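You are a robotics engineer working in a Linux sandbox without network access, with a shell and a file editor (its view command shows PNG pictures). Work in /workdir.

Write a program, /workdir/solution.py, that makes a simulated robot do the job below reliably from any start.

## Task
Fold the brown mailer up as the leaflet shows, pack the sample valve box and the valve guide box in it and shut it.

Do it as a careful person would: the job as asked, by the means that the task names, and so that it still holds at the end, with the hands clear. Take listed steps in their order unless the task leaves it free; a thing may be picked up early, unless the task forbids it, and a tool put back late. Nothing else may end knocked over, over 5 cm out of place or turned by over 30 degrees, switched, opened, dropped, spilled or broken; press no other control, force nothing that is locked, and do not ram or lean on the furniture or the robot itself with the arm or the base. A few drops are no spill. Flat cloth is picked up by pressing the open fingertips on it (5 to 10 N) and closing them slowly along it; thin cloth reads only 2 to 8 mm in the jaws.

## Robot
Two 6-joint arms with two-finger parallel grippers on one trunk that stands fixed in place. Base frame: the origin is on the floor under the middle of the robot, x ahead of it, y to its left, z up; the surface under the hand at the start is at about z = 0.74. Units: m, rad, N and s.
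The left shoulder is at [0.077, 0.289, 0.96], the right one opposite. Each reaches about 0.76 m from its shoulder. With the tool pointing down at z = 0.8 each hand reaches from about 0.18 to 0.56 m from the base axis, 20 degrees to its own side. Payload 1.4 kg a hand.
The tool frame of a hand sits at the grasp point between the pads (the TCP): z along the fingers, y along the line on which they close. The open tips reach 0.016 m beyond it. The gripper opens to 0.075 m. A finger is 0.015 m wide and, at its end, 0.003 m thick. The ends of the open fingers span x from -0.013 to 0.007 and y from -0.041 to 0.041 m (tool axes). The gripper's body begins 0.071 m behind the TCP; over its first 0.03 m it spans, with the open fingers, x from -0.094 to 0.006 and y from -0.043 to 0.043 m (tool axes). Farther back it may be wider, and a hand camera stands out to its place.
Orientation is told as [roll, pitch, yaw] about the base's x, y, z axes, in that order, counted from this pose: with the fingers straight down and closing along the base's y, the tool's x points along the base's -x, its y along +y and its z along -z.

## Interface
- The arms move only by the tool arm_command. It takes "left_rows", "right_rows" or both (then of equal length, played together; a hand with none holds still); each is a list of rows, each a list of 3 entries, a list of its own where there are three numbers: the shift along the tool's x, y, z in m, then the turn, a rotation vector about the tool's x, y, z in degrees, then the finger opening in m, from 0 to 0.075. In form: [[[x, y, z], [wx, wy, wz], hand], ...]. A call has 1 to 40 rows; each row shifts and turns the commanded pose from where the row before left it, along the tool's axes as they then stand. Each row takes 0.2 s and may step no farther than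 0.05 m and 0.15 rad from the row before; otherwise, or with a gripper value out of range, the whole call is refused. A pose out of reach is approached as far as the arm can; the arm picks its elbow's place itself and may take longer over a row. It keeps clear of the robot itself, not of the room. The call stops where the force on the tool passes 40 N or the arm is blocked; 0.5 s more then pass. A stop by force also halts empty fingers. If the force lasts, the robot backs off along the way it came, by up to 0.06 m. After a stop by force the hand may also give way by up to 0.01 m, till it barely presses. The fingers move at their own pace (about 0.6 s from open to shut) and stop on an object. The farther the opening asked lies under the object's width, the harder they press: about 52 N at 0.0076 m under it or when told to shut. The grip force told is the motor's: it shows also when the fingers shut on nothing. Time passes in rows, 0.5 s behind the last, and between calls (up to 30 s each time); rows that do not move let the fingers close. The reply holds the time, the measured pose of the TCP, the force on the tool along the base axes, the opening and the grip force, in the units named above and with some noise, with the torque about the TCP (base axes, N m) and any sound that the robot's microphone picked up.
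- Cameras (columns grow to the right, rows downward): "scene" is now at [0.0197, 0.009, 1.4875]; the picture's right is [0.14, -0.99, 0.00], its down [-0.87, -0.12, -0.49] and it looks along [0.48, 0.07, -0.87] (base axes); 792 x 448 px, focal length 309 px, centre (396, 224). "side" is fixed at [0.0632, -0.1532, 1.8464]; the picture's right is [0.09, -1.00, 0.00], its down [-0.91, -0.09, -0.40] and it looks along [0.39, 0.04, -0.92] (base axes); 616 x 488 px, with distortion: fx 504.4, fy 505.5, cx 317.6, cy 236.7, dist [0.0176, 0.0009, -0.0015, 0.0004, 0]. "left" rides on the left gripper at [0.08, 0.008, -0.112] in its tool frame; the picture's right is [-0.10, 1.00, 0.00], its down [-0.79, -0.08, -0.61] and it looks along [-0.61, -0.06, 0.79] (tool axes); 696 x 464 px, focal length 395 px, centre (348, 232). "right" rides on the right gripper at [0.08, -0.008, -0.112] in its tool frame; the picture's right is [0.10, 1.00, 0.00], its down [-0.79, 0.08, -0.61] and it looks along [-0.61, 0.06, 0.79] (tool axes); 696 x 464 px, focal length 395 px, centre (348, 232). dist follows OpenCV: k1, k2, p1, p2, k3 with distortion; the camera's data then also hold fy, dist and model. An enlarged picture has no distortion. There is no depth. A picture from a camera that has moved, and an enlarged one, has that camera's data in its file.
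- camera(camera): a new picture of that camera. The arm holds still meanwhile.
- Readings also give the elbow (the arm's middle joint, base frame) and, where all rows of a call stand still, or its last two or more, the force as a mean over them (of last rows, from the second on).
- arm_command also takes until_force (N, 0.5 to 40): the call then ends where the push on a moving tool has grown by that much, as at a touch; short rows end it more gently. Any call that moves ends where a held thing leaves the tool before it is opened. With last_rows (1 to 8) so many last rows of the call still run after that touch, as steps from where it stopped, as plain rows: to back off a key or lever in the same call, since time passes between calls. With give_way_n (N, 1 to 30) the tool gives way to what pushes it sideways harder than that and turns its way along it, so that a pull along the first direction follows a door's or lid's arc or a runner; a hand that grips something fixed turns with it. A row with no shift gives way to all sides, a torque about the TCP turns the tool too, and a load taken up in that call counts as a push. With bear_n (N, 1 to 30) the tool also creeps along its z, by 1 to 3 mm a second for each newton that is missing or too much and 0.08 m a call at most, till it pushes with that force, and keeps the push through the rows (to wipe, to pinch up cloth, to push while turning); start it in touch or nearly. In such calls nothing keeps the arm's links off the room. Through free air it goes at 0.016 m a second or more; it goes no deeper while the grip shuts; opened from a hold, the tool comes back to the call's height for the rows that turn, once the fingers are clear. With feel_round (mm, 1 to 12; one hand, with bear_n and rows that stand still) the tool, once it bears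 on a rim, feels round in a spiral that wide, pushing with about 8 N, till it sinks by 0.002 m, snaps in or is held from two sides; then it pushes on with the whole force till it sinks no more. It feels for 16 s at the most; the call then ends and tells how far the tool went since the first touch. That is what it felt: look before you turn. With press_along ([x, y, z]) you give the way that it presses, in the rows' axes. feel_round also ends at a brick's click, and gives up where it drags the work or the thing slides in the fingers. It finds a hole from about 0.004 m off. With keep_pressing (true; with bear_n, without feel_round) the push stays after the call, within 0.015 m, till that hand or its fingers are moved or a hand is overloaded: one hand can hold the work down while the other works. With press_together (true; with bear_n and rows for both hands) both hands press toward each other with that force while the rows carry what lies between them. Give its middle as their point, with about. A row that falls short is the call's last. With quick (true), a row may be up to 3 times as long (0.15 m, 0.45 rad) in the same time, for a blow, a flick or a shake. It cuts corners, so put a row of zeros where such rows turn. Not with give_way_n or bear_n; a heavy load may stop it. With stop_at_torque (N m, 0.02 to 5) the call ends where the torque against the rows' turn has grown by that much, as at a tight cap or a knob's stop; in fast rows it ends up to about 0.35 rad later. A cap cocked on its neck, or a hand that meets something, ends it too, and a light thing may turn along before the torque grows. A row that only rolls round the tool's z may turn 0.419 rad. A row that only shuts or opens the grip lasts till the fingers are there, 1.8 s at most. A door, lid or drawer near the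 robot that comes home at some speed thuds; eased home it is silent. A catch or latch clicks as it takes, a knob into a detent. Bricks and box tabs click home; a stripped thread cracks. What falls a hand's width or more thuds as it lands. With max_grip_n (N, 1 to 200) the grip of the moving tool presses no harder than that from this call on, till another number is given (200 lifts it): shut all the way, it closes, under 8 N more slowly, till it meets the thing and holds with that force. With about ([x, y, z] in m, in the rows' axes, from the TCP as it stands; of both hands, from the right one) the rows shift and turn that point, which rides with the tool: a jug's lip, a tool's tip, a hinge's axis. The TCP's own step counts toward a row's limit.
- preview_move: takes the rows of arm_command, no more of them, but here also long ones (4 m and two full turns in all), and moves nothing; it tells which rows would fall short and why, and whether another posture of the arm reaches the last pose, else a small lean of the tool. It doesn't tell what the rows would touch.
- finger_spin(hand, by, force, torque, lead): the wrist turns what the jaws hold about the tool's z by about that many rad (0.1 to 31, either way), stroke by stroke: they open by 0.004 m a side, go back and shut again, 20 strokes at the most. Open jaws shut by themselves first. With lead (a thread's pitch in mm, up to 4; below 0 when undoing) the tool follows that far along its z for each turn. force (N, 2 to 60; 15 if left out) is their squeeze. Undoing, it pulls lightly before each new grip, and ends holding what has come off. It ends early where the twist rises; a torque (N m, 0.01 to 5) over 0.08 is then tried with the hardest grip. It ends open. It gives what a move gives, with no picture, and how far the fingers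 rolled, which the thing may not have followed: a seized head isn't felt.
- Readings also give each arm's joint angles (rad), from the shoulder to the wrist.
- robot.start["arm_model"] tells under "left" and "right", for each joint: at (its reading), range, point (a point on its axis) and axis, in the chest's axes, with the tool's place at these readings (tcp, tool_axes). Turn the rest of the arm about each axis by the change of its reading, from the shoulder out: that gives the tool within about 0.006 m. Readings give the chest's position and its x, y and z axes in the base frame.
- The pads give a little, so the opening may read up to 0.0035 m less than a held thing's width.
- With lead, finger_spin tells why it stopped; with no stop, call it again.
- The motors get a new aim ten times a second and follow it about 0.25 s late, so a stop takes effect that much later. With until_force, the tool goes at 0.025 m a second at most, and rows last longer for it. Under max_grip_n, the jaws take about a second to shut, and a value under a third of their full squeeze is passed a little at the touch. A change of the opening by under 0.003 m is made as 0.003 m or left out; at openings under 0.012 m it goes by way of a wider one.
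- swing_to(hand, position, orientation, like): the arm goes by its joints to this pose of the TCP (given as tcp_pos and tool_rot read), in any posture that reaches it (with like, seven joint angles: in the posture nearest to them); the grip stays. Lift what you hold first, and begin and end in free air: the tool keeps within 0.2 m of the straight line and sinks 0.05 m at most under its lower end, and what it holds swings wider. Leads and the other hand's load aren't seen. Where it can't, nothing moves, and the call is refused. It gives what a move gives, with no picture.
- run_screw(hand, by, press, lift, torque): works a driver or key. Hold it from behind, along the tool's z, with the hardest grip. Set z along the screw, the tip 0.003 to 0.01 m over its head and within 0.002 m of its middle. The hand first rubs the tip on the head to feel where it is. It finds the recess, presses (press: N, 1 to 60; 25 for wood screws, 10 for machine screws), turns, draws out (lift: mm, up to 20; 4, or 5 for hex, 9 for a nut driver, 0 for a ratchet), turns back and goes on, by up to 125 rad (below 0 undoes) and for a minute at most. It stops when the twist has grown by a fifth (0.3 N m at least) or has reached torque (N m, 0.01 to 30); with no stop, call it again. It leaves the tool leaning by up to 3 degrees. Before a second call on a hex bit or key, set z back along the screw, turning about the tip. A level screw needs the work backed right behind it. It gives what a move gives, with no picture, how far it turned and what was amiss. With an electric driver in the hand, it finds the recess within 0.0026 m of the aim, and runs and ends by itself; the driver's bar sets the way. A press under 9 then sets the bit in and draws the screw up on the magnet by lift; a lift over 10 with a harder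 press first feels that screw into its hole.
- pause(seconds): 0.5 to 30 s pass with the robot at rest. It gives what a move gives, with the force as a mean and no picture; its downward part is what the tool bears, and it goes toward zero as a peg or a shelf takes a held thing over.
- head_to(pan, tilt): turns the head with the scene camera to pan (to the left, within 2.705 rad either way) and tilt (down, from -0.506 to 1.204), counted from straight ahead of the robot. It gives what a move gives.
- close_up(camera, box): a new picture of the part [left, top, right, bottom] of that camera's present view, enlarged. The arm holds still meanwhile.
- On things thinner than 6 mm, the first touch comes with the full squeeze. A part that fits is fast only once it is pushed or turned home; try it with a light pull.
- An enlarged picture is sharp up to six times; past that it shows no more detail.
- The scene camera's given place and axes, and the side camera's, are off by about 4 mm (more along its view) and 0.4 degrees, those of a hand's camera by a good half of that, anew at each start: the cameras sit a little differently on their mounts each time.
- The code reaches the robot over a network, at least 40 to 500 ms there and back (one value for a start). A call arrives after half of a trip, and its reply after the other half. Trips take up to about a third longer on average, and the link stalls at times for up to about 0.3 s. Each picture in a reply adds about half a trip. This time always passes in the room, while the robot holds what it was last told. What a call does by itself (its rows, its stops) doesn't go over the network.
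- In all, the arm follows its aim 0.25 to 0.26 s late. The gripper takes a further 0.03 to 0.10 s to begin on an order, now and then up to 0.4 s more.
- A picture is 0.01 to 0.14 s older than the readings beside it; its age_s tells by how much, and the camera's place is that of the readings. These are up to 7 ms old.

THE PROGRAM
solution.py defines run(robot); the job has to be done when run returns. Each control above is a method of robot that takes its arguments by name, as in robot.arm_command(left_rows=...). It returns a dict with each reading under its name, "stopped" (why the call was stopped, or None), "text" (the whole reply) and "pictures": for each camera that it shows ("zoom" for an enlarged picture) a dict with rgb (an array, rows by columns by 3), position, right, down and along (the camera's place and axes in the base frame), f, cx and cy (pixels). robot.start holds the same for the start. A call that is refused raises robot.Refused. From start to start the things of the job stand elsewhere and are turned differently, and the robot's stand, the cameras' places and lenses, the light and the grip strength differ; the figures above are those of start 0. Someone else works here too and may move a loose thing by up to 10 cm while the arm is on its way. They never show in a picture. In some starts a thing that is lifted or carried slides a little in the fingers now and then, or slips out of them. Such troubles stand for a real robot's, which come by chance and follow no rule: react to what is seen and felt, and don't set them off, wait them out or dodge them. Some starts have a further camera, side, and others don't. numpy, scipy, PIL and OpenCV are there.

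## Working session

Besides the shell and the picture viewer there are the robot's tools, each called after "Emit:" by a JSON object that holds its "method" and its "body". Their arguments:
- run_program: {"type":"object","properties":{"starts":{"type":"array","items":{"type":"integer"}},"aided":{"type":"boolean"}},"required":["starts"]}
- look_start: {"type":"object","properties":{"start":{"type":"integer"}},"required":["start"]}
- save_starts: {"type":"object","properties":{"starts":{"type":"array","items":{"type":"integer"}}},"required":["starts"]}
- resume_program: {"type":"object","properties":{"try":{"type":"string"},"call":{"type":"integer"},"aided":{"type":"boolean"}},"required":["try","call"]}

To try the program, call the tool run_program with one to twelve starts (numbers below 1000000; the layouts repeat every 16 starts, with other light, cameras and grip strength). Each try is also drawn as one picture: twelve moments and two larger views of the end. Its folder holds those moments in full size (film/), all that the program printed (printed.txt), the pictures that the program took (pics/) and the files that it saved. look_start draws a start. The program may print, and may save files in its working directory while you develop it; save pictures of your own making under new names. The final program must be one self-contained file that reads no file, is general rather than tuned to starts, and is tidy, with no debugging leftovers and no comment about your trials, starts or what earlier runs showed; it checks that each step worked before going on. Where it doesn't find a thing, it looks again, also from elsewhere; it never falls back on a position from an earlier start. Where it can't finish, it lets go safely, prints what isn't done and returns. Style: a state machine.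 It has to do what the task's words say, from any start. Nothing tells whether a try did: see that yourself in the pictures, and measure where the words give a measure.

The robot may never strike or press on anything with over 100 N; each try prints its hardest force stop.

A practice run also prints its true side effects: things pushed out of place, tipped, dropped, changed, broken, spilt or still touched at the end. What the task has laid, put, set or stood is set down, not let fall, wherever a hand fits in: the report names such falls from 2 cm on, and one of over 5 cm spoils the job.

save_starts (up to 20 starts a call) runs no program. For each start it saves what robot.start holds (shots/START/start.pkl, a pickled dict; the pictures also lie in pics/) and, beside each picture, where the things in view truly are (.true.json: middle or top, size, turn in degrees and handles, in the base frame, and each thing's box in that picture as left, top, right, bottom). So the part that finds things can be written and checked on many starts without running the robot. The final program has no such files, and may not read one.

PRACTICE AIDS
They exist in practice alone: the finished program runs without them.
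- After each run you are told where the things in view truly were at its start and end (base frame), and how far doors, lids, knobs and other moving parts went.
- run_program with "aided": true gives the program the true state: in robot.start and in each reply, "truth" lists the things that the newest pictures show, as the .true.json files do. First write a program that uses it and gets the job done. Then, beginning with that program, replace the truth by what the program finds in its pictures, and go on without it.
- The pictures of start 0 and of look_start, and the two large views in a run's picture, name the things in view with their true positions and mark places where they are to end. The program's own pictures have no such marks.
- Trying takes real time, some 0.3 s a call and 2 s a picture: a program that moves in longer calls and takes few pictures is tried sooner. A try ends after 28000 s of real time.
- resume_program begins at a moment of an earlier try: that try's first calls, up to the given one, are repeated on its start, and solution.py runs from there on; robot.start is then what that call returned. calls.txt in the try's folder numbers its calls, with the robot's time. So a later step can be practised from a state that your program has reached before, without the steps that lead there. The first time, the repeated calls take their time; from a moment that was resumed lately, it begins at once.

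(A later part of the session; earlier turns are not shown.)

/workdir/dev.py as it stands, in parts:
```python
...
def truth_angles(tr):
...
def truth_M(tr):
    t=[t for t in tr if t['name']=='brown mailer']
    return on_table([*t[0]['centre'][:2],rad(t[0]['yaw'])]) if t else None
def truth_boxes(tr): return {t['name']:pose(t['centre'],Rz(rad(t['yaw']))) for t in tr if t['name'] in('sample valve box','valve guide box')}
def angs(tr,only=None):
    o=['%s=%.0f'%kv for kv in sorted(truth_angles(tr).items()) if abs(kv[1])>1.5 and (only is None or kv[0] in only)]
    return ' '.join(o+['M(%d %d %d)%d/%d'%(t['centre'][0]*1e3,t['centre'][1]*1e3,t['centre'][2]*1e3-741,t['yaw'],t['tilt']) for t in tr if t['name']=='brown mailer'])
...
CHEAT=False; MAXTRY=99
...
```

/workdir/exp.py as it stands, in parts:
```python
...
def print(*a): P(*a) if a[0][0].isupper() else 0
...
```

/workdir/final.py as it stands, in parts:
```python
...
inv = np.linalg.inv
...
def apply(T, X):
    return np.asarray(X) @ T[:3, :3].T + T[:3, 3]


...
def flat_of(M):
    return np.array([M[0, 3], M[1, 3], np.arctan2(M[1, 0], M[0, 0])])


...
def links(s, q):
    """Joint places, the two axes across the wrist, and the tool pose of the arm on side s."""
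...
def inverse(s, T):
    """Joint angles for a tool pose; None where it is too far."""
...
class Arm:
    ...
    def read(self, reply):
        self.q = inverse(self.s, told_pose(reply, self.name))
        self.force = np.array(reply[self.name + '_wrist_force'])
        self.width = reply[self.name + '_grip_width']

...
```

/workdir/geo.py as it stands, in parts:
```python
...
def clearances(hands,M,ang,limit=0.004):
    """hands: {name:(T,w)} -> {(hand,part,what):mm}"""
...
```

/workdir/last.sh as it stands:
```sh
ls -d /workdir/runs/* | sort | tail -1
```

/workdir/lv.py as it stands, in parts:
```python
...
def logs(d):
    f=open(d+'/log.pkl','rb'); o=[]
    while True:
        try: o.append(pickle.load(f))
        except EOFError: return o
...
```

```bash
cd /workdir; for s in 1 3 4; do echo == $s; cut -c1-210 runs/058_start$s/out.txt; done
```

```text
== 1
   leaflet [ 0.699 -0.399 -0.241] 0.24 []
0 find the mailer and the two :  (467 58 -40) t11
14 get to know the left arm:  (467 58 -40) t52
31 get to know the right arm:  (467 58 -40) t95
49 put the sample valve box asi:  (467 58 -40) t136
72 put the valve guide box asid:  (467 58 -40) t171
93 bring the mailer within reac:  (372 47 -11) t212
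106 bring the mailer within reac:  (357 29 -3) t245
119 get to know the left arm wel:  (357 29 -3) t305
148 get to know the right arm we:  (357 29 -3) t360
   vis (-0 -0 -0.3) 
177 crease the front wall: F=16 (357 33 -3) t392
   vis (0 0 0.0) lFE=8 rFE=8
190 raise the front wall: lFE=-8 F=86 rFE=-8 (358 31 -3) t446
   vis (0 0 -0.3) 
205 lift the edge of the tuck fl: T=18 (357 25 -3) t472
   vis (0 2 0.1) lBE=7 rBE=7
216 raise the back wall: lBE=-7 B=85 rBE=-7 (358 24 -3) t534
   vis (-0 -1 0.4) 
237 bring the mailer within reac: B=81 (386 -0 -90) t572
   vis (1 1 0.1) 
248 fold in the right ears: B=72 rFE=89 rBE=89 (385 2 -90) t656
   vis (0 0 0.0) 
271 fold in the left ears: lFE=87 lBE=89 (385 -0 -90) t741
  ~ 322 latch stopped in row 2 (right hand) the held thing left the tool; the commanded pose is now the 
  ~ 325 latch heard click, click
   vis (0 -3 -1.3) T=8
295 roll the right side wall hom: F=89 B=88 rO=90 rT=90 rI=89 (387 2 -89) t829
  ~ 354 roll_side stopped in row 8 (left hand) the held thing left the tool; the commanded pose is now the 
  ~ 359 latch stopped in row 2 (left hand) the held thing left the tool; the commanded pose is now the 
  ~ 360 latch heard click, click
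   vis (0 -4 0.1) lI=-13 rI=6
335 roll the left side wall home: lI=89 lT=90 lO=90 lFE=90 (389 -0 -90) t909
   vis (0 -0 0.3) 
   vis (0 0 0.5) lI=-18 lT=6
370 pack the valve guide box:  (392 2 -92) t955
   vis (0 1 -0.6) 
   box sample (0 16 3.0) at [0.377 0.008 0.76 ]
   vis (-0 1 -0.6) lI=-46
393 pack the sample valve box:  (391 3 -91) t1001
  BROKE 418 the right arm finds no clear way bend_tuck<fold_tuck<travel
   vis (0 -1 -0.3) 
415 fold the tuck flap:  (391 3 -91) t1022
  BROKE 428 the right arm finds no clear way bend_tuck<fold_tuck<travel
   vis (-0 -0 -0.4) lI=7
422 fold the tuck flap:  (393 3 -91) t1044
  BROKE 438 the right arm finds no clear way bend_tuck<fold_tuck<travel
   vis (0 -2 0.3) 
432 fold the tuck flap:  (393 3 -91) t1067
Not done: fold the tuck flap; fold the right wing of the lid; fold the left wing of the lid; shut the lid
== 3
   leaflet [ 0.689 -0.317 -0.174] 0.23 [([0.682, -0.322], -100.0)]
0 find the mailer and the two :  (280 45 -86) t8
14 get to know the left arm:  (280 45 -86) t48
31 get to know the right arm:  (280 45 -86) t82
48 put the sample valve box asi:  (280 45 -86) t124
69 put the valve guide box asid:  (280 45 -86) t165
  ~ 102 slide_blank stopped in row 23 (right hand) the force on the tool passed its limit at 40 N (the readings
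  BROKE 102 a move was cut short: stopped in row 23 (right hand): the force on the tool passed its limit at 40 N (the readings are from after  place<slide_blank<move<follow
94 bring the mailer within reac:  (289 48 -32) t213
112 bring the mailer within reac:  (325 31 -9) t246
125 bring the mailer within reac:  (340 22 -3) t280
138 get to know the left arm wel:  (340 22 -3) t341
167 get to know the right arm we:  (340 22 -3) t398
   vis (1 0 -0.6) 
196 crease the front wall: F=15 (340 30 -3) t428
   vis (1 0 -0.5) rFE=10 lFE=10
207 raise the front wall: rFE=-10 lFE=-10 F=86 (341 28 -3) t484
   vis (1 1 0.4) 
222 lift the edge of the tuck fl: T=19 (339 13 -4) t512
   vis (1 1 -0.8) rBE=5 lBE=5
233 raise the back wall: rBE=-5 lBE=-5 B=85 (339 13 -3) t570
   vis (0 1 -0.1) 
248 bring the mailer within reac:  (381 2 -90) t607
   vis (0 0 -0.3) 
257 fold in the right ears: rFE=90 rBE=90 B=72 (381 2 -90) t691
   vis (0 1 -0.6) 
279 fold in the left ears: lFE=86 lBE=91 B=67 (378 2 -89) t773
  ~ 321 roll_side stopped in row 8 (right hand) the held thing left the tool; the commanded pose is now the 
  ~ 326 latch stopped in row 3 (right hand) the held thing left the tool; the commanded pose is now the 
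  ~ 328 latch heard click, click
   vis (-0 -2 -0.7) rI=-12 T=8
300 roll the right side wall hom: rI=94 rT=86 rO=90 B=88 (384 5 -88) t864
  ~ 355 roll_side stopped in row 8 (left hand) the held thing left the tool; the commanded pose is now the 
  ~ 360 latch stopped in row 2 (left hand) the held thing left the tool; the commanded pose is now the 
  ~ 364 latch heard click, click
   vis (-0 -3 -0.6) lI=-6
338 roll the left side wall home: lI=89 lT=90 lO=90 lFE=90 (385 2 -88) t950
   vis (-0 1 -0.7) 
   vis (-0 1 -0.6) rI=-19 lI=-12
374 pack the valve guide box:  (386 3 -89) t992
   vis (1 2 -0.9) 
   box sample (0 -11 -177.7) at [0.366 0.001 0.76 ]
   vis (1 1 -0.6) rI=6
395 pack the sample valve box:  (385 4 -89) t1046
   vis (0 -1 -0.0) 
417 fold the tuck flap: T=75 rW=96 (385 2 -89) t1142
   vis (1 4 0.2) rI=12
455 fold the left wing of the li: lW=95 (384 2 -89) t1215
  ~ 491 shut stopped in row 2 (left hand) the held thing left the tool; the commanded pose is now the 
   vis (1 -2 -0.1) rI=-23 rT=14
482 shut the lid: L=91 T=88 (374 7 -86) t1265
The mailer is folded, packed and shut.
== 4
   leaflet [ 0.806 -0.427 -0.312] 0.24 []
0 find the mailer and the two :  (429 -89 -56) t7
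14 get to know the left arm:  (429 -89 -56) t37
31 get to know the right arm:  (429 -89 -56) t78
50 put the sample valve box asi:  (429 -89 -56) t110
71 put the valve guide box asid:  (429 -89 -56) t141
94 bring the mailer within reac:  (360 23 -8) t176
107 bring the mailer within reac:  (352 23 -3) t205
120 get to know the left arm wel:  (352 23 -3) t256
149 get to know the right arm we:  (352 23 -3) t304
   vis (-1 0 0.0) 
178 crease the front wall: F=14 (352 21 -3) t330
   vision stuck
   vis (6 1 1.8) rFE=9 lFE=9
189 raise the front wall: rFE=-9 F=86 lFE=-9 (352 21 -2) t382
   vis (1 0 0.3) 
210 lift the edge of the tuck fl: T=18 (350 10 -3) t408
   vision stuck
   vis (7 2 1.8) lBE=7 rBE=7
225 raise the back wall: B=85 lBE=-7 rBE=-7 (351 6 -2) t463
   vis (-1 -0 -0.2) F=13
247 bring the mailer within reac: B=78 (388 -5 -89) t502
   vis (-0 0 -0.0) F=15
259 fold in the right ears: rFE=90 F=86 B=71 rBE=88 (386 -4 -89) t582
   vis (0 1 0.1) F=14
285 fold in the left ears: lFE=90 lBE=90 (385 -4 -89) t661
  ~ 330 roll_side stopped in row 8 (right hand) the held thing left the tool; the commanded pose is now the 
  ~ 331 roll_side stopped in row 1 (right hand) the held thing left the tool; the commanded pose is now the 
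  ~ 336 latch heard click, click
  ~ 336 latch stopped in row 2 (right hand) the held thing left the tool; the commanded pose is now the 
   vis (-0 1 0.0) 
308 roll the right side wall hom: rI=90 B=88 rO=90 rT=90 (386 -2 -89) t742
  ~ 364 roll_side stopped in row 8 (left hand) the held thing left the tool; the commanded pose is now the 
  ~ 369 latch stopped in row 3 (left hand) the held thing left the tool; the commanded pose is now the 
  ~ 373 latch heard click, click
   vis (-0 -1 -0.7) lI=-46 lT=-6
347 roll the left side wall home: lI=89 lO=90 lT=90 (389 -6 -89) t820
   vis (0 1 -0.1) 
   vis (0 0 -0.0) lI=-35
383 pack the valve guide box:  (390 -4 -91) t868
  ~ 421 set_down<carry<pack the left forearm leant on something, up  
  ~ 422 set_down<carry<pack the left forearm leant on something, up  
  ~ 423 set_down<carry<pack the left forearm leant on something, up  
  ~ 424 set_down<carry<pack the left forearm leant on something, up  
  ~ 425 carry<pack the left forearm leant on something, up  
  BROKE 434 the box does not go down load<pack<carry<set_down
   vis (-1 2 -0.3) 
408 pack the sample valve box:  (396 -6 -93) t925
  ~ 452 set_down<carry<pack the left forearm leant on something, up  
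  ~ 453 set_down<carry<pack the left forearm leant on something, up  
  ~ 454 set_down<carry<pack the left forearm leant on something, up  
  ~ 455 set_down<carry<pack the left forearm leant on something, up  
  ~ 456 carry<pack the left forearm leant on something, up  
  BROKE 464 the box does not go down load<pack<carry<set_down
   vis (0 1 -0.3) lI=-39
438 pack the sample valve box:  (401 -7 -95) t982
  ~ 481 set_down<carry<pack the left forearm leant on something, up  
  ~ 482 set_down<carry<pack the left forearm leant on something, up  
  ~ 483 set_down<carry<pack the left forearm leant on something, up  
  ~ 484 set_down<carry<pack the left forearm leant on something, up  
  ~ 485 set_down<carry<pack the left forearm leant on something, up  
  ~ 486 carry<pack the left forearm leant on something, up  
  BROKE 494 the box does not go down load<pack<carry<set_down
   vis (0 1 -0.7) lI=-66
468 pack the sample valve box:  (405 -10 -96) t1035
  BROKE 504 the sample valve box is no longer where it was seen load<pack<carry<take_box
   vis (0 1 -0.5) lI=-35 lT=-6
498 pack the sample valve box:  (405 -10 -96) t1048
   vis (0 1 -0.3) 
   box sample (0 -13 -175.0) at [ 0.381 -0.007  0.76 ]
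   vis (-0 0 -0.0) 
508 pack the sample valve box: T=17 (406 -7 -95) t1090
   vis (0 -0 -0.0) 
532 fold the tuck flap: T=75 rW=97 (407 -6 -95) t1172
   vis (-0 2 -0.5) rW=34
569 fold the left wing of the li: lW=91 (406 -6 -95) t1236
  BROKE 597 the left arm finds no clear way shut<travel
   vis (-0 1 -0.1) rW=31
597 shut the lid:  (406 -6 -95) t1236
  BROKE 598 the left arm finds no clear way shut<travel
   vis (-0 1 -0.1) rW=31
598 shut the lid:  (406 -6 -95) t1236
  BROKE 599 the left arm finds no clear way shut<travel
   vis (-0 1 -0.1) rW=31
599 shut the lid:  (406 -6 -95) t1236
Not done: shut the lid
```

```bash
cd /workdir; for s in 5 7 9; do echo == $s; cut -c1-210 runs/058_start$s/out.txt | grep -v "get to know\|put the\|bring the"; done
```

```text
== 5
   leaflet [ 0.701 -0.389 -0.162] 0.24 []
0 find the mailer and the two :  (407 -52 -72) t7
   vis (0 1 0.0) 
173 crease the front wall: F=17 (347 27 -3) t345
   vis (1 0 0.3) rFE=9 lFE=9
187 raise the front wall: rFE=-9 F=86 lFE=-9 (348 26 -3) t397
   vis (0 1 -0.3) 
202 lift the edge of the tuck fl: T=18 (346 12 -3) t422
   vis (2 3 -0.6) lBE=6 rBE=6
213 raise the back wall: lBE=-6 B=85 rBE=-6 (345 12 -3) t477
   vis (0 1 0.1) F=9
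   vis (0 1 -0.0) 
238 fold in the right ears: rFE=90 B=73 rBE=88 (379 1 -90) t593
   vis (1 1 0.3) F=12
261 fold in the left ears: lBE=89 lFE=91 (378 2 -90) t673
  ~ 307 roll_side stopped in row 8 (right hand) the held thing left the tool; the commanded pose is now the 
  ~ 315 latch heard click, click
   vis (-0 1 0.3) 
286 roll the right side wall hom: rI=88 rT=91 rO=90 B=88 (380 2 -90) t757
  ~ 345 latch heard click, click
   vis (0 -2 0.0) lI=-52
325 roll the left side wall home: lI=90 lT=90 lO=90 (378 -2 -91) t823
   vis (1 0 0.3) 
   vis (1 0 0.3) lI=-42
353 pack the valve guide box:  (379 -1 -92) t870
  BROKE 402 the box does not go down load<pack<carry<set_down
   vis (1 2 0.4) lI=-41
376 pack the sample valve box:  (380 0 -91) t926
   vis (1 1 0.3) 
   box sample (-0 16 4.5) at [0.361 0.002 0.76 ]
   vis (1 1 0.3) 
404 pack the sample valve box:  (379 0 -91) t969
   vis (1 -1 -0.3) lI=-46
427 fold the tuck flap: T=74 rW=98 (380 0 -91) t1053
   vis (-0 2 -0.5) 
464 fold the left wing of the li: lW=92 (378 0 -91) t1120
  ~ 501 shut stopped in row 1 (left hand) the held thing left the tool; the commanded pose is now the 
  ~ 503 shut stopped in row 2 (left hand) the held thing left the tool; the commanded pose is now the 
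   vis (0 -2 -0.2) rI=-28 rT=12
492 shut the lid: L=91 T=88 (368 5 -88) t1169
The mailer is folded, packed and shut.
== 7
   leaflet [ 0.684 -0.292 -0.323] 0.24 []
0 find the mailer and the two :  (389 151 -69) t10
   vis (1 -0 -0.2) 
188 crease the front wall: F=16 (349 37 -3) t373
   vis (1 1 -0.4) rFE=8 lFE=8
199 raise the front wall: rFE=-8 F=86 lFE=-8 (351 37 -2) t425
   vis (1 0 0.3) 
214 lift the edge of the tuck fl: T=18 (349 27 -3) t448
  ~ 231 press<pin stopped in row 7 (right hand) the arm was blocked (hand on something outside); the command
  BROKE 231 a move was cut short: stopped in row 7 (right hand): the arm was blocked (hand on something outside); the commanded pose is now th raise_back<pin<press<move
  BROKE 235 a move was cut short: row 3 (row 3: joint 4 at its end (1 is at the shoulder); short by 0.01 m and 0.087 rad) look<go_home<travel<follow
   vis (1 1 0.3) 
225 raise the back wall:  (349 27 -3) t478
   vis (0 2 -0.4) lBE=6 rBE=6 T=-8
238 raise the back wall: lBE=-6 rBE=-6 B=85 (350 25 -2) t535
   vis (0 2 0.3) 
   vis (0 1 0.0) 
264 fold in the right ears: rFE=91 rBE=89 B=73 (379 -1 -90) t653
   vis (-0 1 -0.1) 
286 fold in the left ears: lFE=90 lBE=87 (380 -3 -90) t733
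  ~ 333 latch heard click, click
   vis (0 1 -0.3) F=-15 rI=5
311 roll the right side wall hom: F=89 rO=90 rT=90 rI=90 B=88 (381 1 -89) t804
  ~ 360 latch heard click, click
   vis (0 -1 -0.0) lI=-56
342 roll the left side wall home: lO=90 lT=89 lI=90 lBE=90 (379 -2 -90) t868
   vis (0 1 0.0) 
   vis (0 1 -0.2) lI=-43
369 pack the valve guide box:  (380 -2 -90) t920
   vis (0 2 0.0) 
   box sample (0 -10 -172.6) at [ 0.361 -0.009  0.76 ]
   vis (0 2 -0.3) 
393 pack the sample valve box:  (379 -2 -90) t963
   vis (-0 1 0.1) 
418 fold the tuck flap: rW=96 T=74 (378 -4 -90) t1046
   vis (0 5 0.0) 
455 fold the left wing of the li: lW=94 (376 -4 -90) t1112
  ~ 492 shut stopped in row 2 (left hand) the held thing left the tool; the commanded pose is now the 
   vis (0 0 -0.1) rI=-24
482 shut the lid: L=91 T=88 (368 -1 -87) t1157
The mailer is folded, packed and shut.
== 9
   leaflet [ 0.654 -0.341 -0.299] 0.23 [([0.649, -0.345], -107.0)]
0 find the mailer and the two :  (428 50 -58) t11
   vis (0 -0 -0.0) 
173 crease the front wall:  (350 30 -4) t397
   vis (0 -0 -0.2) 
185 crease the front wall:  (350 30 -4) t427
   vis (0 -0 -0.1) 
198 crease the front wall:  (350 31 -4) t456
   vis (0 0 -0.3) 
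210 crease the front wall: F=17 (350 32 -4) t487
   vis (-0 -0 -0.0) lFE=10 rFE=10
224 raise the front wall: F=86 lFE=-10 rFE=-10 (351 31 -4) t541
   vis (0 0 -0.0) 
238 lift the edge of the tuck fl: T=19 (350 24 -4) t569
   vision stuck
   vis (2 6 -0.9) lBE=7 rBE=7
250 raise the back wall: lBE=-7 B=85 rBE=-7 (350 22 -4) t638
   vis (-0 1 0.7) 
   vis (-0 1 0.1) 
285 fold in the right ears: rFE=89 B=72 rBE=90 (377 -1 -90) t763
   vision stuck
   vis (-0 1 0.1) 
306 fold in the left ears: lBE=89 lFE=89 B=70 (376 -3 -90) t848
  ~ 356 roll_side stopped in row 8 (right hand) the held thing left the tool; the commanded pose is now the 
  ~ 361 latch stopped in row 2 (right hand) the held thing left the tool; the commanded pose is now the 
  ~ 363 latch heard click, click
   vis (-1 1 -0.2) 
335 roll the right side wall hom: B=88 rO=90 rT=90 rI=89 (379 -1 -89) t942
  ~ 392 roll_side stopped in row 8 (left hand) the held thing left the tool; the commanded pose is now the 
  ~ 397 latch stopped in row 2 (left hand) the held thing left the tool; the commanded pose is now the 
  ~ 401 latch heard click, click
   vis (-0 -2 0.0) lI=-52 rI=-20 T=6
375 roll the left side wall home: lO=90 lT=90 lI=89 (379 -3 -90) t1031
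   vis (-1 1 -0.3) 
   vis (-1 1 -0.4) lI=-30
411 pack the valve guide box:  (380 -3 -90) t1084
   vis (-1 2 -0.4) 
   box sample (-0 12 4.7) at [ 0.363 -0.008  0.76 ]
   vis (-1 1 -0.3) 
435 pack the sample valve box:  (379 -3 -90) t1133
   vis (0 1 0.1) 
460 fold the tuck flap: rW=96 T=74 (377 -4 -90) t1225
   vis (-0 1 0.4) 
497 fold the left wing of the li: lW=89 (381 -5 -91) t1300
  ~ 537 shut stopped in row 2 (left hand) the held thing left the tool; the commanded pose is now the 
   vis (1 0 -0.1) lT=-8 lI=-10 rT=8 rI=-16
526 shut the lid: L=91 T=88 (374 -2 -88) t1351
The mailer is folded, packed and shut.
```

View /workdir/runs/058_start3/film.png

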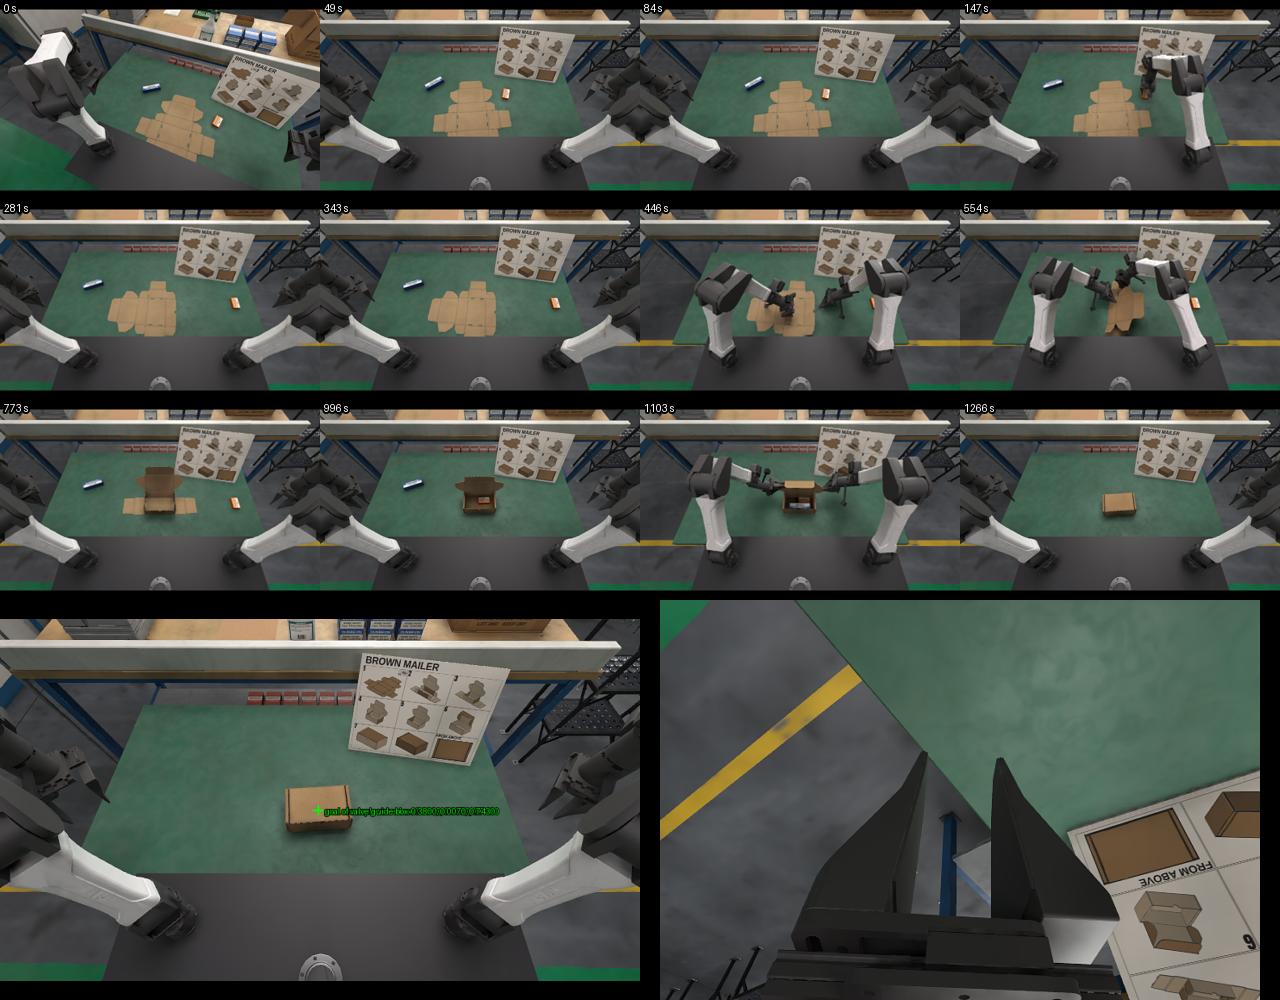

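```bash
cd /workdir
cat lv.py; cat geo.py | head -60; cat L.py
```

```text
import sys,pickle
exec(open('/workdir/L.py').read())
def logs(d):
    f=open(d+'/log.pkl','rb'); o=[]
    while True:
        try: o.append(pickle.load(f))
        except EOFError: return o
if __name__=='__main__':
    import subprocess
    d=subprocess.check_output(['sh','last.sh']).decode().strip() if sys.argv[1]=='-' else sorted(glob.glob('/workdir/runs/'+sys.argv[1].replace('_','_start')))[-1]
    if sys.argv[2][0]=='r':
        eye=eval(sys.argv[2][1:] or '(-650,-450,450)'); E={e['n']:e for e in logs(d)}; ims=[]
        for n in map(int,sys.argv[3:]):
            e=E[max(k for k in E if k<=n)]; h={k:v[:2] for k,v in e['hands'].items()}; an=truth_angles(e['truth'])
            ims.append(render(h,e['M'],an,eye=eye,size=(420,320),f=900,text='%d %s'%(e['n'],e['tag']))); print(e['n'],clearances(h,e['M'],an))
        sheet(ims,3); sys.exit()
    a,b=int(sys.argv[2]),int(sys.argv[3]); only=sys.argv[4].split(',') if len(sys.argv)>4 else None; hands=sys.argv[5] if len(sys.argv)>5 else 'lr'; M0=None
    def v(x): return ','.join('%d'%round(k) for k in x)
    for e in logs(d):
        if a<=e['n']<=b and 'travel' not in e['tag']:
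            s='%d %s'%(e['n'],e['tag'][:7]); Mi=inv(e['M'])
            for h,(T,w,G,F,ff) in e['hands'].items():
                if h[0] in hands and (abs(T[1,3])<0.47 or T[2,3]<0.95): s+=' %s(%s) e%s F%s w%.1f/%d'%(h[0].upper(),v(apply(Mi@T,[0,0,TIP])*1000),v(Mi[:3,:3]@(T-G)[:3,3]*1000),v(Mi[:3,:3]@F),w*1000,ff)
            t=[t for t in e['truth'] if t['name']=='brown mailer']; Mt=truth_M(e['truth']); M0=Mt if M0 is None else M0
            an=truth_angles(e['truth']); print(s,' '.join('%s=%.0f'%(k,an[k]) for k in only or an if k in an and (only or abs(an[k])>1.5)),'M',v(flat_of(inv(M0)@Mt)*[1e3,1e3,57.3]),'^%d'%t[0]['tilt'] if t[0]['tilt'] else '')
# offline geometry: clearances and rendering
from scipy.spatial import ConvexHull
def box(x0,x1,y0,y1,z0,z1): return np.array([[x,y,z] for x in(x0,x1) for y in(y0,y1) for z in(z0,z1)],float)
def capsule(a,b,r,n=8):
    a,b=np.array(a,float),np.array(b,float); d=unit(b-a); u=unit(np.cross(d,[.3,.5,.81])); v=np.cross(d,u)
    ring=np.array([u*np.cos(t)+v*np.sin(t) for t in np.arange(n)*2*np.pi/n])*r
    return np.vstack([a+ring,b+ring])
SEC=[(15,-5,6.5,2.5),(-10,-27,7.3,6),(-25,-39,8,13),(-43,-55,8.6,21),(-55,-90,9,25),(-63,-90,9,25)]
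class Piece:
    def __init__(s,name,V):
        s.name=name; s.V=V; h=ConvexHull(V); s.E=np.unique(h.equations.round(7),axis=0); s.F=h.simplices; s.N=h.equations[:,:3]
        ed={tuple(sorted((f[i],f[(i+1)%3]))) for f in s.F for i in range(3)}
        s.P=np.vstack([np.linspace(V[a],V[b],int(norm(V[a]-V[b])/0.008)+2) for a,b in ed])
def mk_hand():
    o=[]
    for sg in(1,-1):
        for k in range(len(SEC)-1):
            V=[[x,sg*y,z] for z,x0,x1,t in SEC[k:k+2] for x in(x0,x1) for y in(0,t)]
            o.append((Piece('tip' if k==0 else 'finger',np.array(V)/1000),sg))
    for n,V in(('body',box(-94,6,-43,43,-90,-63)),('motor',capsule((-44,0,-90),(-44,0,-150),29)),('cam',box(76,104,-22,22,-134,-106)),('stick',capsule((-20,0,-125),(80,0,-125),8)),('wrist',capsule((-44,0,-140),(-44,0,-200),36))):
        o.append((Piece(n,V/1000),0))
    return o
HANDP=mk_hand()
def hand_pieces(T,w,s=None,arm=True):
    o=[(p,T@pose([0,sg*w/2,0])) for p,sg in HANDP]
    q=inverse(s,T) if s and arm else None
    if q is not None:
        p,R,_=links(s,q)
        o+=[(Piece(n,capsule(a,b,r)),np.eye(4)) for n,a,b,r in(('j5',p[4]+R[:,0]*.035,p[4]+R[:,0]*.095,0.034),('j4',p[4],p[3]+unit(p[3]-p[4])*0.03,0.042),('fore',p[3],p[2],0.04),('upper',p[2],p[1],0.045))]
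    return o
def panel_pts(n,step=3):
    poly=np.array(PANELS[n][3],np.float32); lo,hi=poly.min(0),poly.max(0)
    g=[(x,y) for x in np.arange(lo[0],hi[0],step*2) for y in np.arange(lo[1],hi[1],step*2) if cv2.pointPolygonTest(poly,(float(x),float(y)),False)>=0]
    for a,b in zip(poly,np.roll(poly,-1,0)): g+=list(np.linspace(a,b,int(norm(a-b)/step)+2))
    return np.array([[*p,1.5] for p in g])/1000
PP={n:panel_pts(n) for n in PANELS}
def dist(piece,T,X):
    Y=apply(inv(T),X); return (Y@piece.E[:,:3].T+piece.E[:,3]).max(1).min()
PLATE=Piece('plate',box(-.15,.125,-.42,.42,.885,.90))
def clearances(hands,M,ang,limit=0.004):
    """hands: {name:(T,w)} -> {(hand,part,what):mm}"""
    out={}; Fr=frames(ang); W={n:apply(M@Fr[n],PP[n]) for n in PANELS}; hp={h:hand_pieces(T,w,SIDE[h]) for h,(T,w) in hands.items()}
    def note(k,d,lim=limit):
        if d<lim: out[k]=min(out.get(k,99),round(d*1000))
    for h,ps in hp.items():
        for p,T in ps:
            V=apply(T,p.V); lo,hi=V.min(0)-0.02,V.max(0)+0.02
            note((h[0],p.name,'table'),V[:,2].min()-TABLE)
            if lo[0]<0.16 and p.name!='upper': note((h[0],p.name,'plate'),dist(PLATE,np.eye(4),apply(T,p.P)),0.03)
            for n,X in W.items():
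                X=X[((X>lo)&(X<hi)).all(1)]
                if len(X): note((h[0],p.name,n),dist(p,T,X)-0.0015)
    if len(hp)==2:
        X=np.vstack([apply(T,p.P) for p,T in hp['left']])
        for p,T in hp['right']: note(('r',p.name,'LEFT'),dist(p,T,X),0.02)
    return out
def render(hands,M,ang,eye=(-300,-750,550),at=(0,20,60),f=1000,size=(520,400),extra=[],text='',arm=False):
    eye=apply(M,np.array(eye)/1000); at=apply(M,np.array(at)/1000); z=unit(at-eye); x=unit(np.cross(z,[0,0.001,1])); C=inv(pose(eye,np.column_stack([x,np.cross(z,x),z])))
    Wd,H=size; img=np.zeros((H,Wd,3),np.uint8); img[:]=(70,120,90); zb=np.zeros((H,Wd)); ids=np.zeros((H,Wd),int); cnt=[0]
    def face(V,col,n=None):
from PIL import Image
import json,glob,time,sys
for _f in('final','dev','geo'): exec(open('/workdir/%s.py'%_f).read())
def loadpic(p):
    p=p.replace('.png',''); c=json.load(open(p+'.json')); c['rgb']=np.array(Image.open(p+'.png').convert('RGB')); return c
class R0: start={}; Refused=Exception
def ck(run,tag): return load(R0(),run,tag)
def over(c,v,M,ang):
    im=c['rgb'].copy(); l=paint(v,M,ang); e=(l!=np.roll(l,1,0))|(l!=np.roll(l,1,1)); im[e]=(255,0,255); return im
def cls(c,v):
    im=c['rgb']//4
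    for m,col in((v.bench,(0,120,0)),(v.card,(200,160,100)),(v.white,(255,255,255)),(v.blue,(0,0,255)),(v.orange,(255,60,0))): im[m]=col
    return im
```

```bash
cd /workdir; grep -E "^ *(42[0-5]|39[0-9]) " runs/058_start4/calls.txt | cut -c1-260 | tail -8; python3 lv.py 058_4 418 426 B,L l; echo; python3 lv.py 058_5 385 395 B,L l; python3 lv.py 058_5 412 421 B,L l; python3 lv.py 058_3 403 411 B,L l
```

```text
398 852.0 s arm_command
399 852.7 s arm_command
420 892.1 s arm_command
421 892.9 s arm_command
422 893.6 s arm_command
423 894.4 s arm_command
424 896.0 s arm_command
425 897.6 s arm_command
419 carry<p L(-3,-21,112) e-3,-2,-3 F-2,-3,0 w35.2/12 B=89 L=-0 M 0,0,0 
420 set_dow L(10,-9,50) e10,9,12 F0,0,1 w35.2/12 B=89 L=-1 M 0,0,0 ^1
421 set_dow L(8,-11,46) e8,8,8 F0,-1,2 w35.2/12 B=89 L=-3 M 0,1,0 ^2
422 set_dow L(7,-12,46) e7,7,7 F-1,-1,2 w35.2/12 B=89 L=-3 M 0,1,0 ^2
423 set_dow L(8,-11,46) e7,7,7 F0,0,3 w35.2/12 B=89 L=-3 M 0,1,0 ^2
424 set_dow L(13,-4,43) e12,14,22 F-1,-1,3 w35.2/11 B=89 L=-5 M 2,6,-2 
425 carry<p L(-2,-21,110) e-2,-2,-5 F-1,-1,-2 w35.2/12 B=89 L=-1 M 2,6,-2 

385 carry<p L(-446,133,54) e0,-3,-6 F0,0,-2 w35.3/14 B=89 L=0 M 0,0,0 
387 carry<p L(2,-23,112) e2,-4,-3 F-3,-3,-2 w35.3/14 B=89 L=0 M 0,0,0 
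388 set_dow L(3,-23,36) e3,-4,-2 F-1,-1,0 w35.3/13 B=89 L=-0 M 0,0,0 
389 set_dow L(0,-22,36) e0,-3,-2 F0,-1,0 w35.3/13 B=89 L=-0 M 0,0,0 
390 set_dow L(0,-20,36) e0,-1,-1 F-2,-2,0 w35.3/14 B=89 L=-1 M 0,0,1 
391 set_dow L(0,-19,39) e0,0,1 F-2,-2,-2 w35.3/13 B=89 L=-1 M -1,1,1 
392 set_dow L(3,-17,35) e3,2,14 F2,0,11 w35.3/14 B=89 L=-1 M -1,1,1 
393 carry<p L(-2,-21,109) e-2,-1,-6 F1,0,-1 w35.3/14 B=89 L=-1 M -1,1,1 
412 take_bo L(-441,141,15) e0,-2,-5 F0,-1,0 w35.3/13 B=89 L=-1 M 0,0,0 
413 carry<p L(-441,142,55) e0,-1,-5 F-1,3,-2 w35.3/13 B=89 L=-1 M 0,0,0 
415 carry<p L(1,-23,111) e1,-4,-4 F-3,-2,0 w35.3/12 B=89 L=-1 M 0,0,0 
416 set_dow L(1,-25,35) e1,-5,-3 F1,0,0 w35.3/12 B=89 L=-1 M 0,0,0 
417 set_dow L(-2,-24,33) e-2,-5,-5 F-2,-1,-1 w35.3/12 B=89 L=-1 M 0,0,0 
418 set_dow L(-2,-19,37) e-2,0,-1 F0,-2,-2 w35.3/12 B=89 L=-1 M 0,1,1 
419 set_dow L(1,-19,38) e1,0,0 F1,1,-2 w35.3/12 B=89 L=-1 M 0,1,1 
420 set_dow L(-1,-21,19) e0,-2,-1 F1,0,-1 w35.3/12 B=89 L=-1 M 0,1,1 
421 set_dow L(0,-21,20) e0,-2,-2 F0,3,2 w44.1/0 B=89 L=-1 M 1,-1,0 
403 take_bo L(-435,150,17) e1,1,-3 F0,1,2 w35.5/10 B=89 L=-0 M 0,0,0 
404 carry<p L(-432,147,54) e3,-2,-6 F0,0,-2 w35.5/10 B=89 L=-0 M 0,0,0 
406 carry<p L(1,-22,112) e1,-3,-3 F-3,-3,-1 w35.5/10 B=89 L=-0 M 0,0,0 
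407 set_dow L(2,-22,36) e2,-3,-2 F0,0,0 w35.5/10 B=89 L=-0 M 0,0,0 
408 set_dow L(-1,-20,37) e-1,0,-1 F2,2,-1 w35.5/10 B=89 L=-0 M 0,0,0 
409 set_dow L(-1,-19,22) e-1,0,1 F1,0,3 w35.5/10 B=89 L=-0 M -1,0,0 
410 set_dow L(-1,-19,21) e-1,0,-1 F-1,-1,1 w44.4/0 B=89 L=-0 M -1,-1,0 
411 set_dow L(-2,-19,105) e-2,0,-3 F-2,-1,-2 w44.4/0 B=89 L=-1 M -1,-1,0 
```

```bash
cd /workdir; cat > /tmp/q.py <<'E'
exec(open('/workdir/lv.py').read().split("if __name__")[0])
for run,n in (('058_start4',422),('058_start5',390),('058_start5',417),('058_start3',408),('058_start7',408),('058_start9',450)):
    E={e['n']:e for e in logs('/workdir/runs/'+run)}
    ks=[k for k in E if 'set_down' in E[k]['tag'] and abs(k-n)<9]
    e=E[ks[1]]; T,w,G,F,ff=e['hands']['left']; q=inverse(1,T); p,R,_=links(1,q)
    print(run,e['n'],'q',q,'\n   joints',np.array(p[2:]).ravel(),'\n   z',T[:3,2],'x',T[:3,0],'tcp',T[:3,3], 'tb',{k[:3]:(flat_of(inv(e['M'])@v)*[1e3,1e3,57.3]).round(0) for k,v in truth_boxes(e['truth']).items()})
    print('  ',clearances({'left':(T,w)},e['M'],truth_angles(e['truth']),0.01))
E
python3 /tmp/q.py
```

```text
058_start4 421 q [ 0.767  0.712  1.577  0.621  1.381 -0.801] 
   joints [ 0.199  0.166  1.16   0.36   0.011  1.044  0.372 -0.001  0.972] 
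   z [ 0.031 -0.292 -0.956] x [ 0.024  0.956 -0.292] tcp [ 0.378 -0.007  0.8  ] tb {'sam': array([   4.,  -13., -179.]), 'val': array([  25.,   20., -178.])}
   {('l', 'j5', 'T'): -9}
058_start5 389 q [ 0.861  0.87   1.342  0.933  1.567 -0.753] 
   joints [ 0.205  0.132  1.13   0.356 -0.044  1.032  0.356 -0.044  0.958] 
   z [-0.006  0.    -1.   ] x [0.043 0.999 0.   ] tcp [ 0.357 -0.     0.791] tb {'sam': array([ -2., -20.,  -1.]), 'val': array([28., 25.,  1.])}
   {('l', 'tip', 'F'): 9, ('l', 'finger', 'F'): 7, ('l', 'j5', 'T'): -4}
058_start5 417 q [ 0.858  0.875  1.348  0.931  1.57  -0.738] 
   joints [ 0.206  0.132  1.129  0.357 -0.043  1.028  0.356 -0.043  0.954] 
   z [-0.009  0.009 -1.   ] x [0.025 1.    0.009] tcp [0.356 0.003 0.788] tb {'sam': array([ -1., -21.,  -1.]), 'val': array([28., 24.,  1.])}
   {('l', 'tip', 'F'): 7, ('l', 'finger', 'F'): 4, ('l', 'j5', 'T'): -2}
058_start3 408 q [ 0.836  0.893  1.296  0.957  1.569 -0.719] 
   joints [ 0.211  0.133  1.126  0.368 -0.041  1.032  0.368 -0.041  0.958] 
   z [-0.005  0.002 -1.   ] x [-0.016  1.     0.002] tcp [0.367 0.003 0.792] tb {'sam': array([  1., -19., 180.]), 'val': array([  27.,   23., -179.])}
   {('l', 'j5', 'T'): -4}
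058_start7 408 q [ 0.853  0.893  1.315  0.94   1.566 -0.721] 
   joints [ 0.208  0.13   1.126  0.361 -0.045  1.028  0.361 -0.045  0.954] 
   z [-0.008  0.002 -1.   ] x [0.003 1.    0.002] tcp [ 0.36  -0.     0.788] tb {'sam': array([  7., -19., 180.]), 'val': array([ 37.,  23., 180.])}
   {('l', 'finger', 'F'): 7, ('l', 'j5', 'T'): -4}
058_start9 451 q [ 0.855  0.893  1.304  0.958  1.569 -0.72 ] 
   joints [ 0.208  0.13   1.126  0.362 -0.046  1.031  0.361 -0.046  0.957] 
   z [-0.01   0.009 -1.   ] x [0.004 1.    0.009] tcp [ 0.359 -0.     0.791] tb {'sam': array([  6., -17.,  -1.]), 'val': array([33., 25.,  0.])}
   {('l', 'finger', 'F'): 9, ('l', 'j5', 'T'): -4}
```

```bash
cd /workdir; cat > /tmp/q.py <<'E'
exec(open('/workdir/lv.py').read().split("if __name__")[0])
E={e['n']:e for e in logs('/workdir/runs/058_start5')}
for n in (384,385,388,391,392,393,419,420):
    e=E[n]; Mt=truth_M(e['truth']); T,w,G,F,ff=e['hands']['left']
    print(n,[(t['name'][:3],(apply(inv(Mt),t['centre'])*1e3).round(0),t['yaw'],t.get('tilt')) for t in e['truth'] if 'box' in t['name']],angs(e['truth'],['T','L','F','B']),clearances({'left':(T,w)},e['M'],truth_angles(e['truth']),0.006))
print(E[392]['truth'][0])
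for run in ('1','3','4','5','7','9'):
    E={e['n']:e for e in logs('/workdir/runs/058_start'+run)}
    ks=[k for k in E if 'set_down<carry<pack' in E[k]['tag']]
    e=E[ks[2]]; T,w,G,F,ff=e['hands']['right']
    print(run,e['n'],T[:3,2],T[:3,0],clearances({'right':(T,w)},e['M'],truth_angles(e['truth']),0.012),angs(e['truth'],['T','L']))
E
python3 /tmp/q.py; python3 lv.py 058_5 360 370 B,L r
```

```text
384 [('sam', array([-444.,  136.,   17.]), 90.0, 0), ('val', array([29., 20., 13.]), -91.0, 0)] B=89 F=90 T=18 M(382 1 0)-92/0 {}
385 [('sam', array([-445.,  137.,   57.]), 90.0, 0), ('val', array([29., 20., 13.]), -91.0, 0)] B=89 F=90 T=18 M(382 1 0)-92/0 {}
388 [('sam', array([  2., -24.,  39.]), -92.0, 1), ('val', array([29., 21., 13.]), -91.0, 0)] B=89 F=90 T=18 M(382 1 0)-92/0 {('l', 'j5', 'T'): -3}
391 [('sam', array([  0., -20.,  41.]), -92.0, 1), ('val', array([30., 21., 13.]), -90.0, 0)] B=89 F=90 T=18 M(383 2 0)-91/0 {('l', 'j5', 'T'): -6}
392 [('sam', array([  2., -18.,  40.]), -92.0, 1), ('val', array([30., 21., 13.]), -90.0, 0)] B=89 F=90 T=18 M(383 2 0)-91/0 {('l', 'j5', 'T'): -4}
393 [('sam', array([ -2., -21., 112.]), -92.0, 0), ('val', array([30., 21., 13.]), -90.0, 0)] B=89 F=90 T=18 M(383 2 0)-91/0 {}
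419 [('sam', array([  1., -20.,  40.]), -91.0, 1), ('val', array([29., 20., 13.]), -90.0, 0)] B=89 F=90 T=18 M(384 2 0)-90/0 {('l', 'j5', 'T'): -2}
420 [('sam', array([ -0., -22.,  22.]), -91.0, 1), ('val', array([29., 20., 13.]), -90.0, 0)] B=89 F=90 T=18 M(384 2 0)-90/0 {('l', 'finger', 'F'): 1, ('l', 'j5', 'T'): -3}
{'name': 'brown mailer', 'centre': [0.383, 0.002, 0.741], 'size': [0.186, 0.113, 0.003], 'yaw': -91.0, 'tilt': 0, 'foot_top_z': [0.74, 0.743]}
1 384 [ 0.33  -0.007 -0.944] [-0.005 -1.     0.006] {('r', 'tip', 'B'): 11, ('r', 'finger', 'L'): 11, ('r', 'j5', 'T'): -5} T=19 M(399 7 0)-90/0
3 388 [ 0.333  0.005 -0.943] [ 0.04  -0.999  0.008] {('r', 'tip', 'table'): 6, ('r', 'tip', 'base'): 3, ('r', 'finger', 'F'): 8, ('r', 'tip', 'B'): 10, ('r', 'finger', 'L'): 11, ('r', 'j5', 'L'): 12, ('r', 'j5', 'T'): -2} T=20 M(388 3 0)-89/0
4 398 [ 0.337 -0.002 -0.942] [ 0.016 -1.     0.008] {('r', 'tip', 'B'): 9, ('r', 'finger', 'L'): 11, ('r', 'j5', 'T'): -6} T=20 M(388 1 0)-91/0
5 367 [ 0.331 -0.012 -0.944] [-0.017 -1.     0.007] {('r', 'tip', 'table'): 6, ('r', 'tip', 'base'): 3, ('r', 'finger', 'F'): 8, ('r', 'tip', 'B'): 11, ('r', 'finger', 'L'): 11, ('r', 'j5', 'T'): 0} T=18 M(382 1 0)-92/0
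7 383 [ 0.338  0.001 -0.941] [-0.002 -1.    -0.002] {('r', 'tip', 'B'): 8, ('r', 'finger', 'L'): 10, ('r', 'j5', 'T'): -5} T=19 M(382 -9 1)-90/0
9 425 [ 0.332 -0.008 -0.943] [-0.002 -1.     0.007] {('r', 'tip', 'B'): 10, ('r', 'finger', 'L'): 11, ('r', 'j5', 'T'): -5} T=20 M(384 -7 1)-90/1
360 take_bo R(468,19,6) e0,-1,0 F0,0,1 w74.9/0 B=89 L=0 M 0,0,0 
361 take_bo R(467,19,5) e0,-1,-1 F-1,0,2 w41.4/14 B=89 L=0 M 0,0,0 
362 carry<p R(467,17,43) e0,-3,-3 F0,1,-3 w41.4/13 B=89 L=0 M 0,0,0 
364 carry<p R(26,-11,99) e1,-3,-4 F2,-2,-1 w41.4/13 B=89 L=0 M 0,0,0 
365 set_dow R(26,19,26) e1,-5,-5 F1,-1,-1 w41.4/14 B=89 L=0 M 0,0,0 
366 set_dow R(24,25,30) e-1,1,-1 F-1,1,-2 w41.4/13 B=89 L=0 M -1,1,-1 
367 set_dow R(28,21,14) e3,-3,0 F2,0,2 w41.4/13 B=89 L=0 M -1,1,-1 
368 set_dow R(28,22,14) e3,-3,-1 F0,0,0 w50.5/0 B=89 L=0 M -1,1,-1 
369 set_dow R(25,-1,94) e0,-1,-3 F0,0,0 w50.5/0 B=89 L=0 M -1,1,-1 
```

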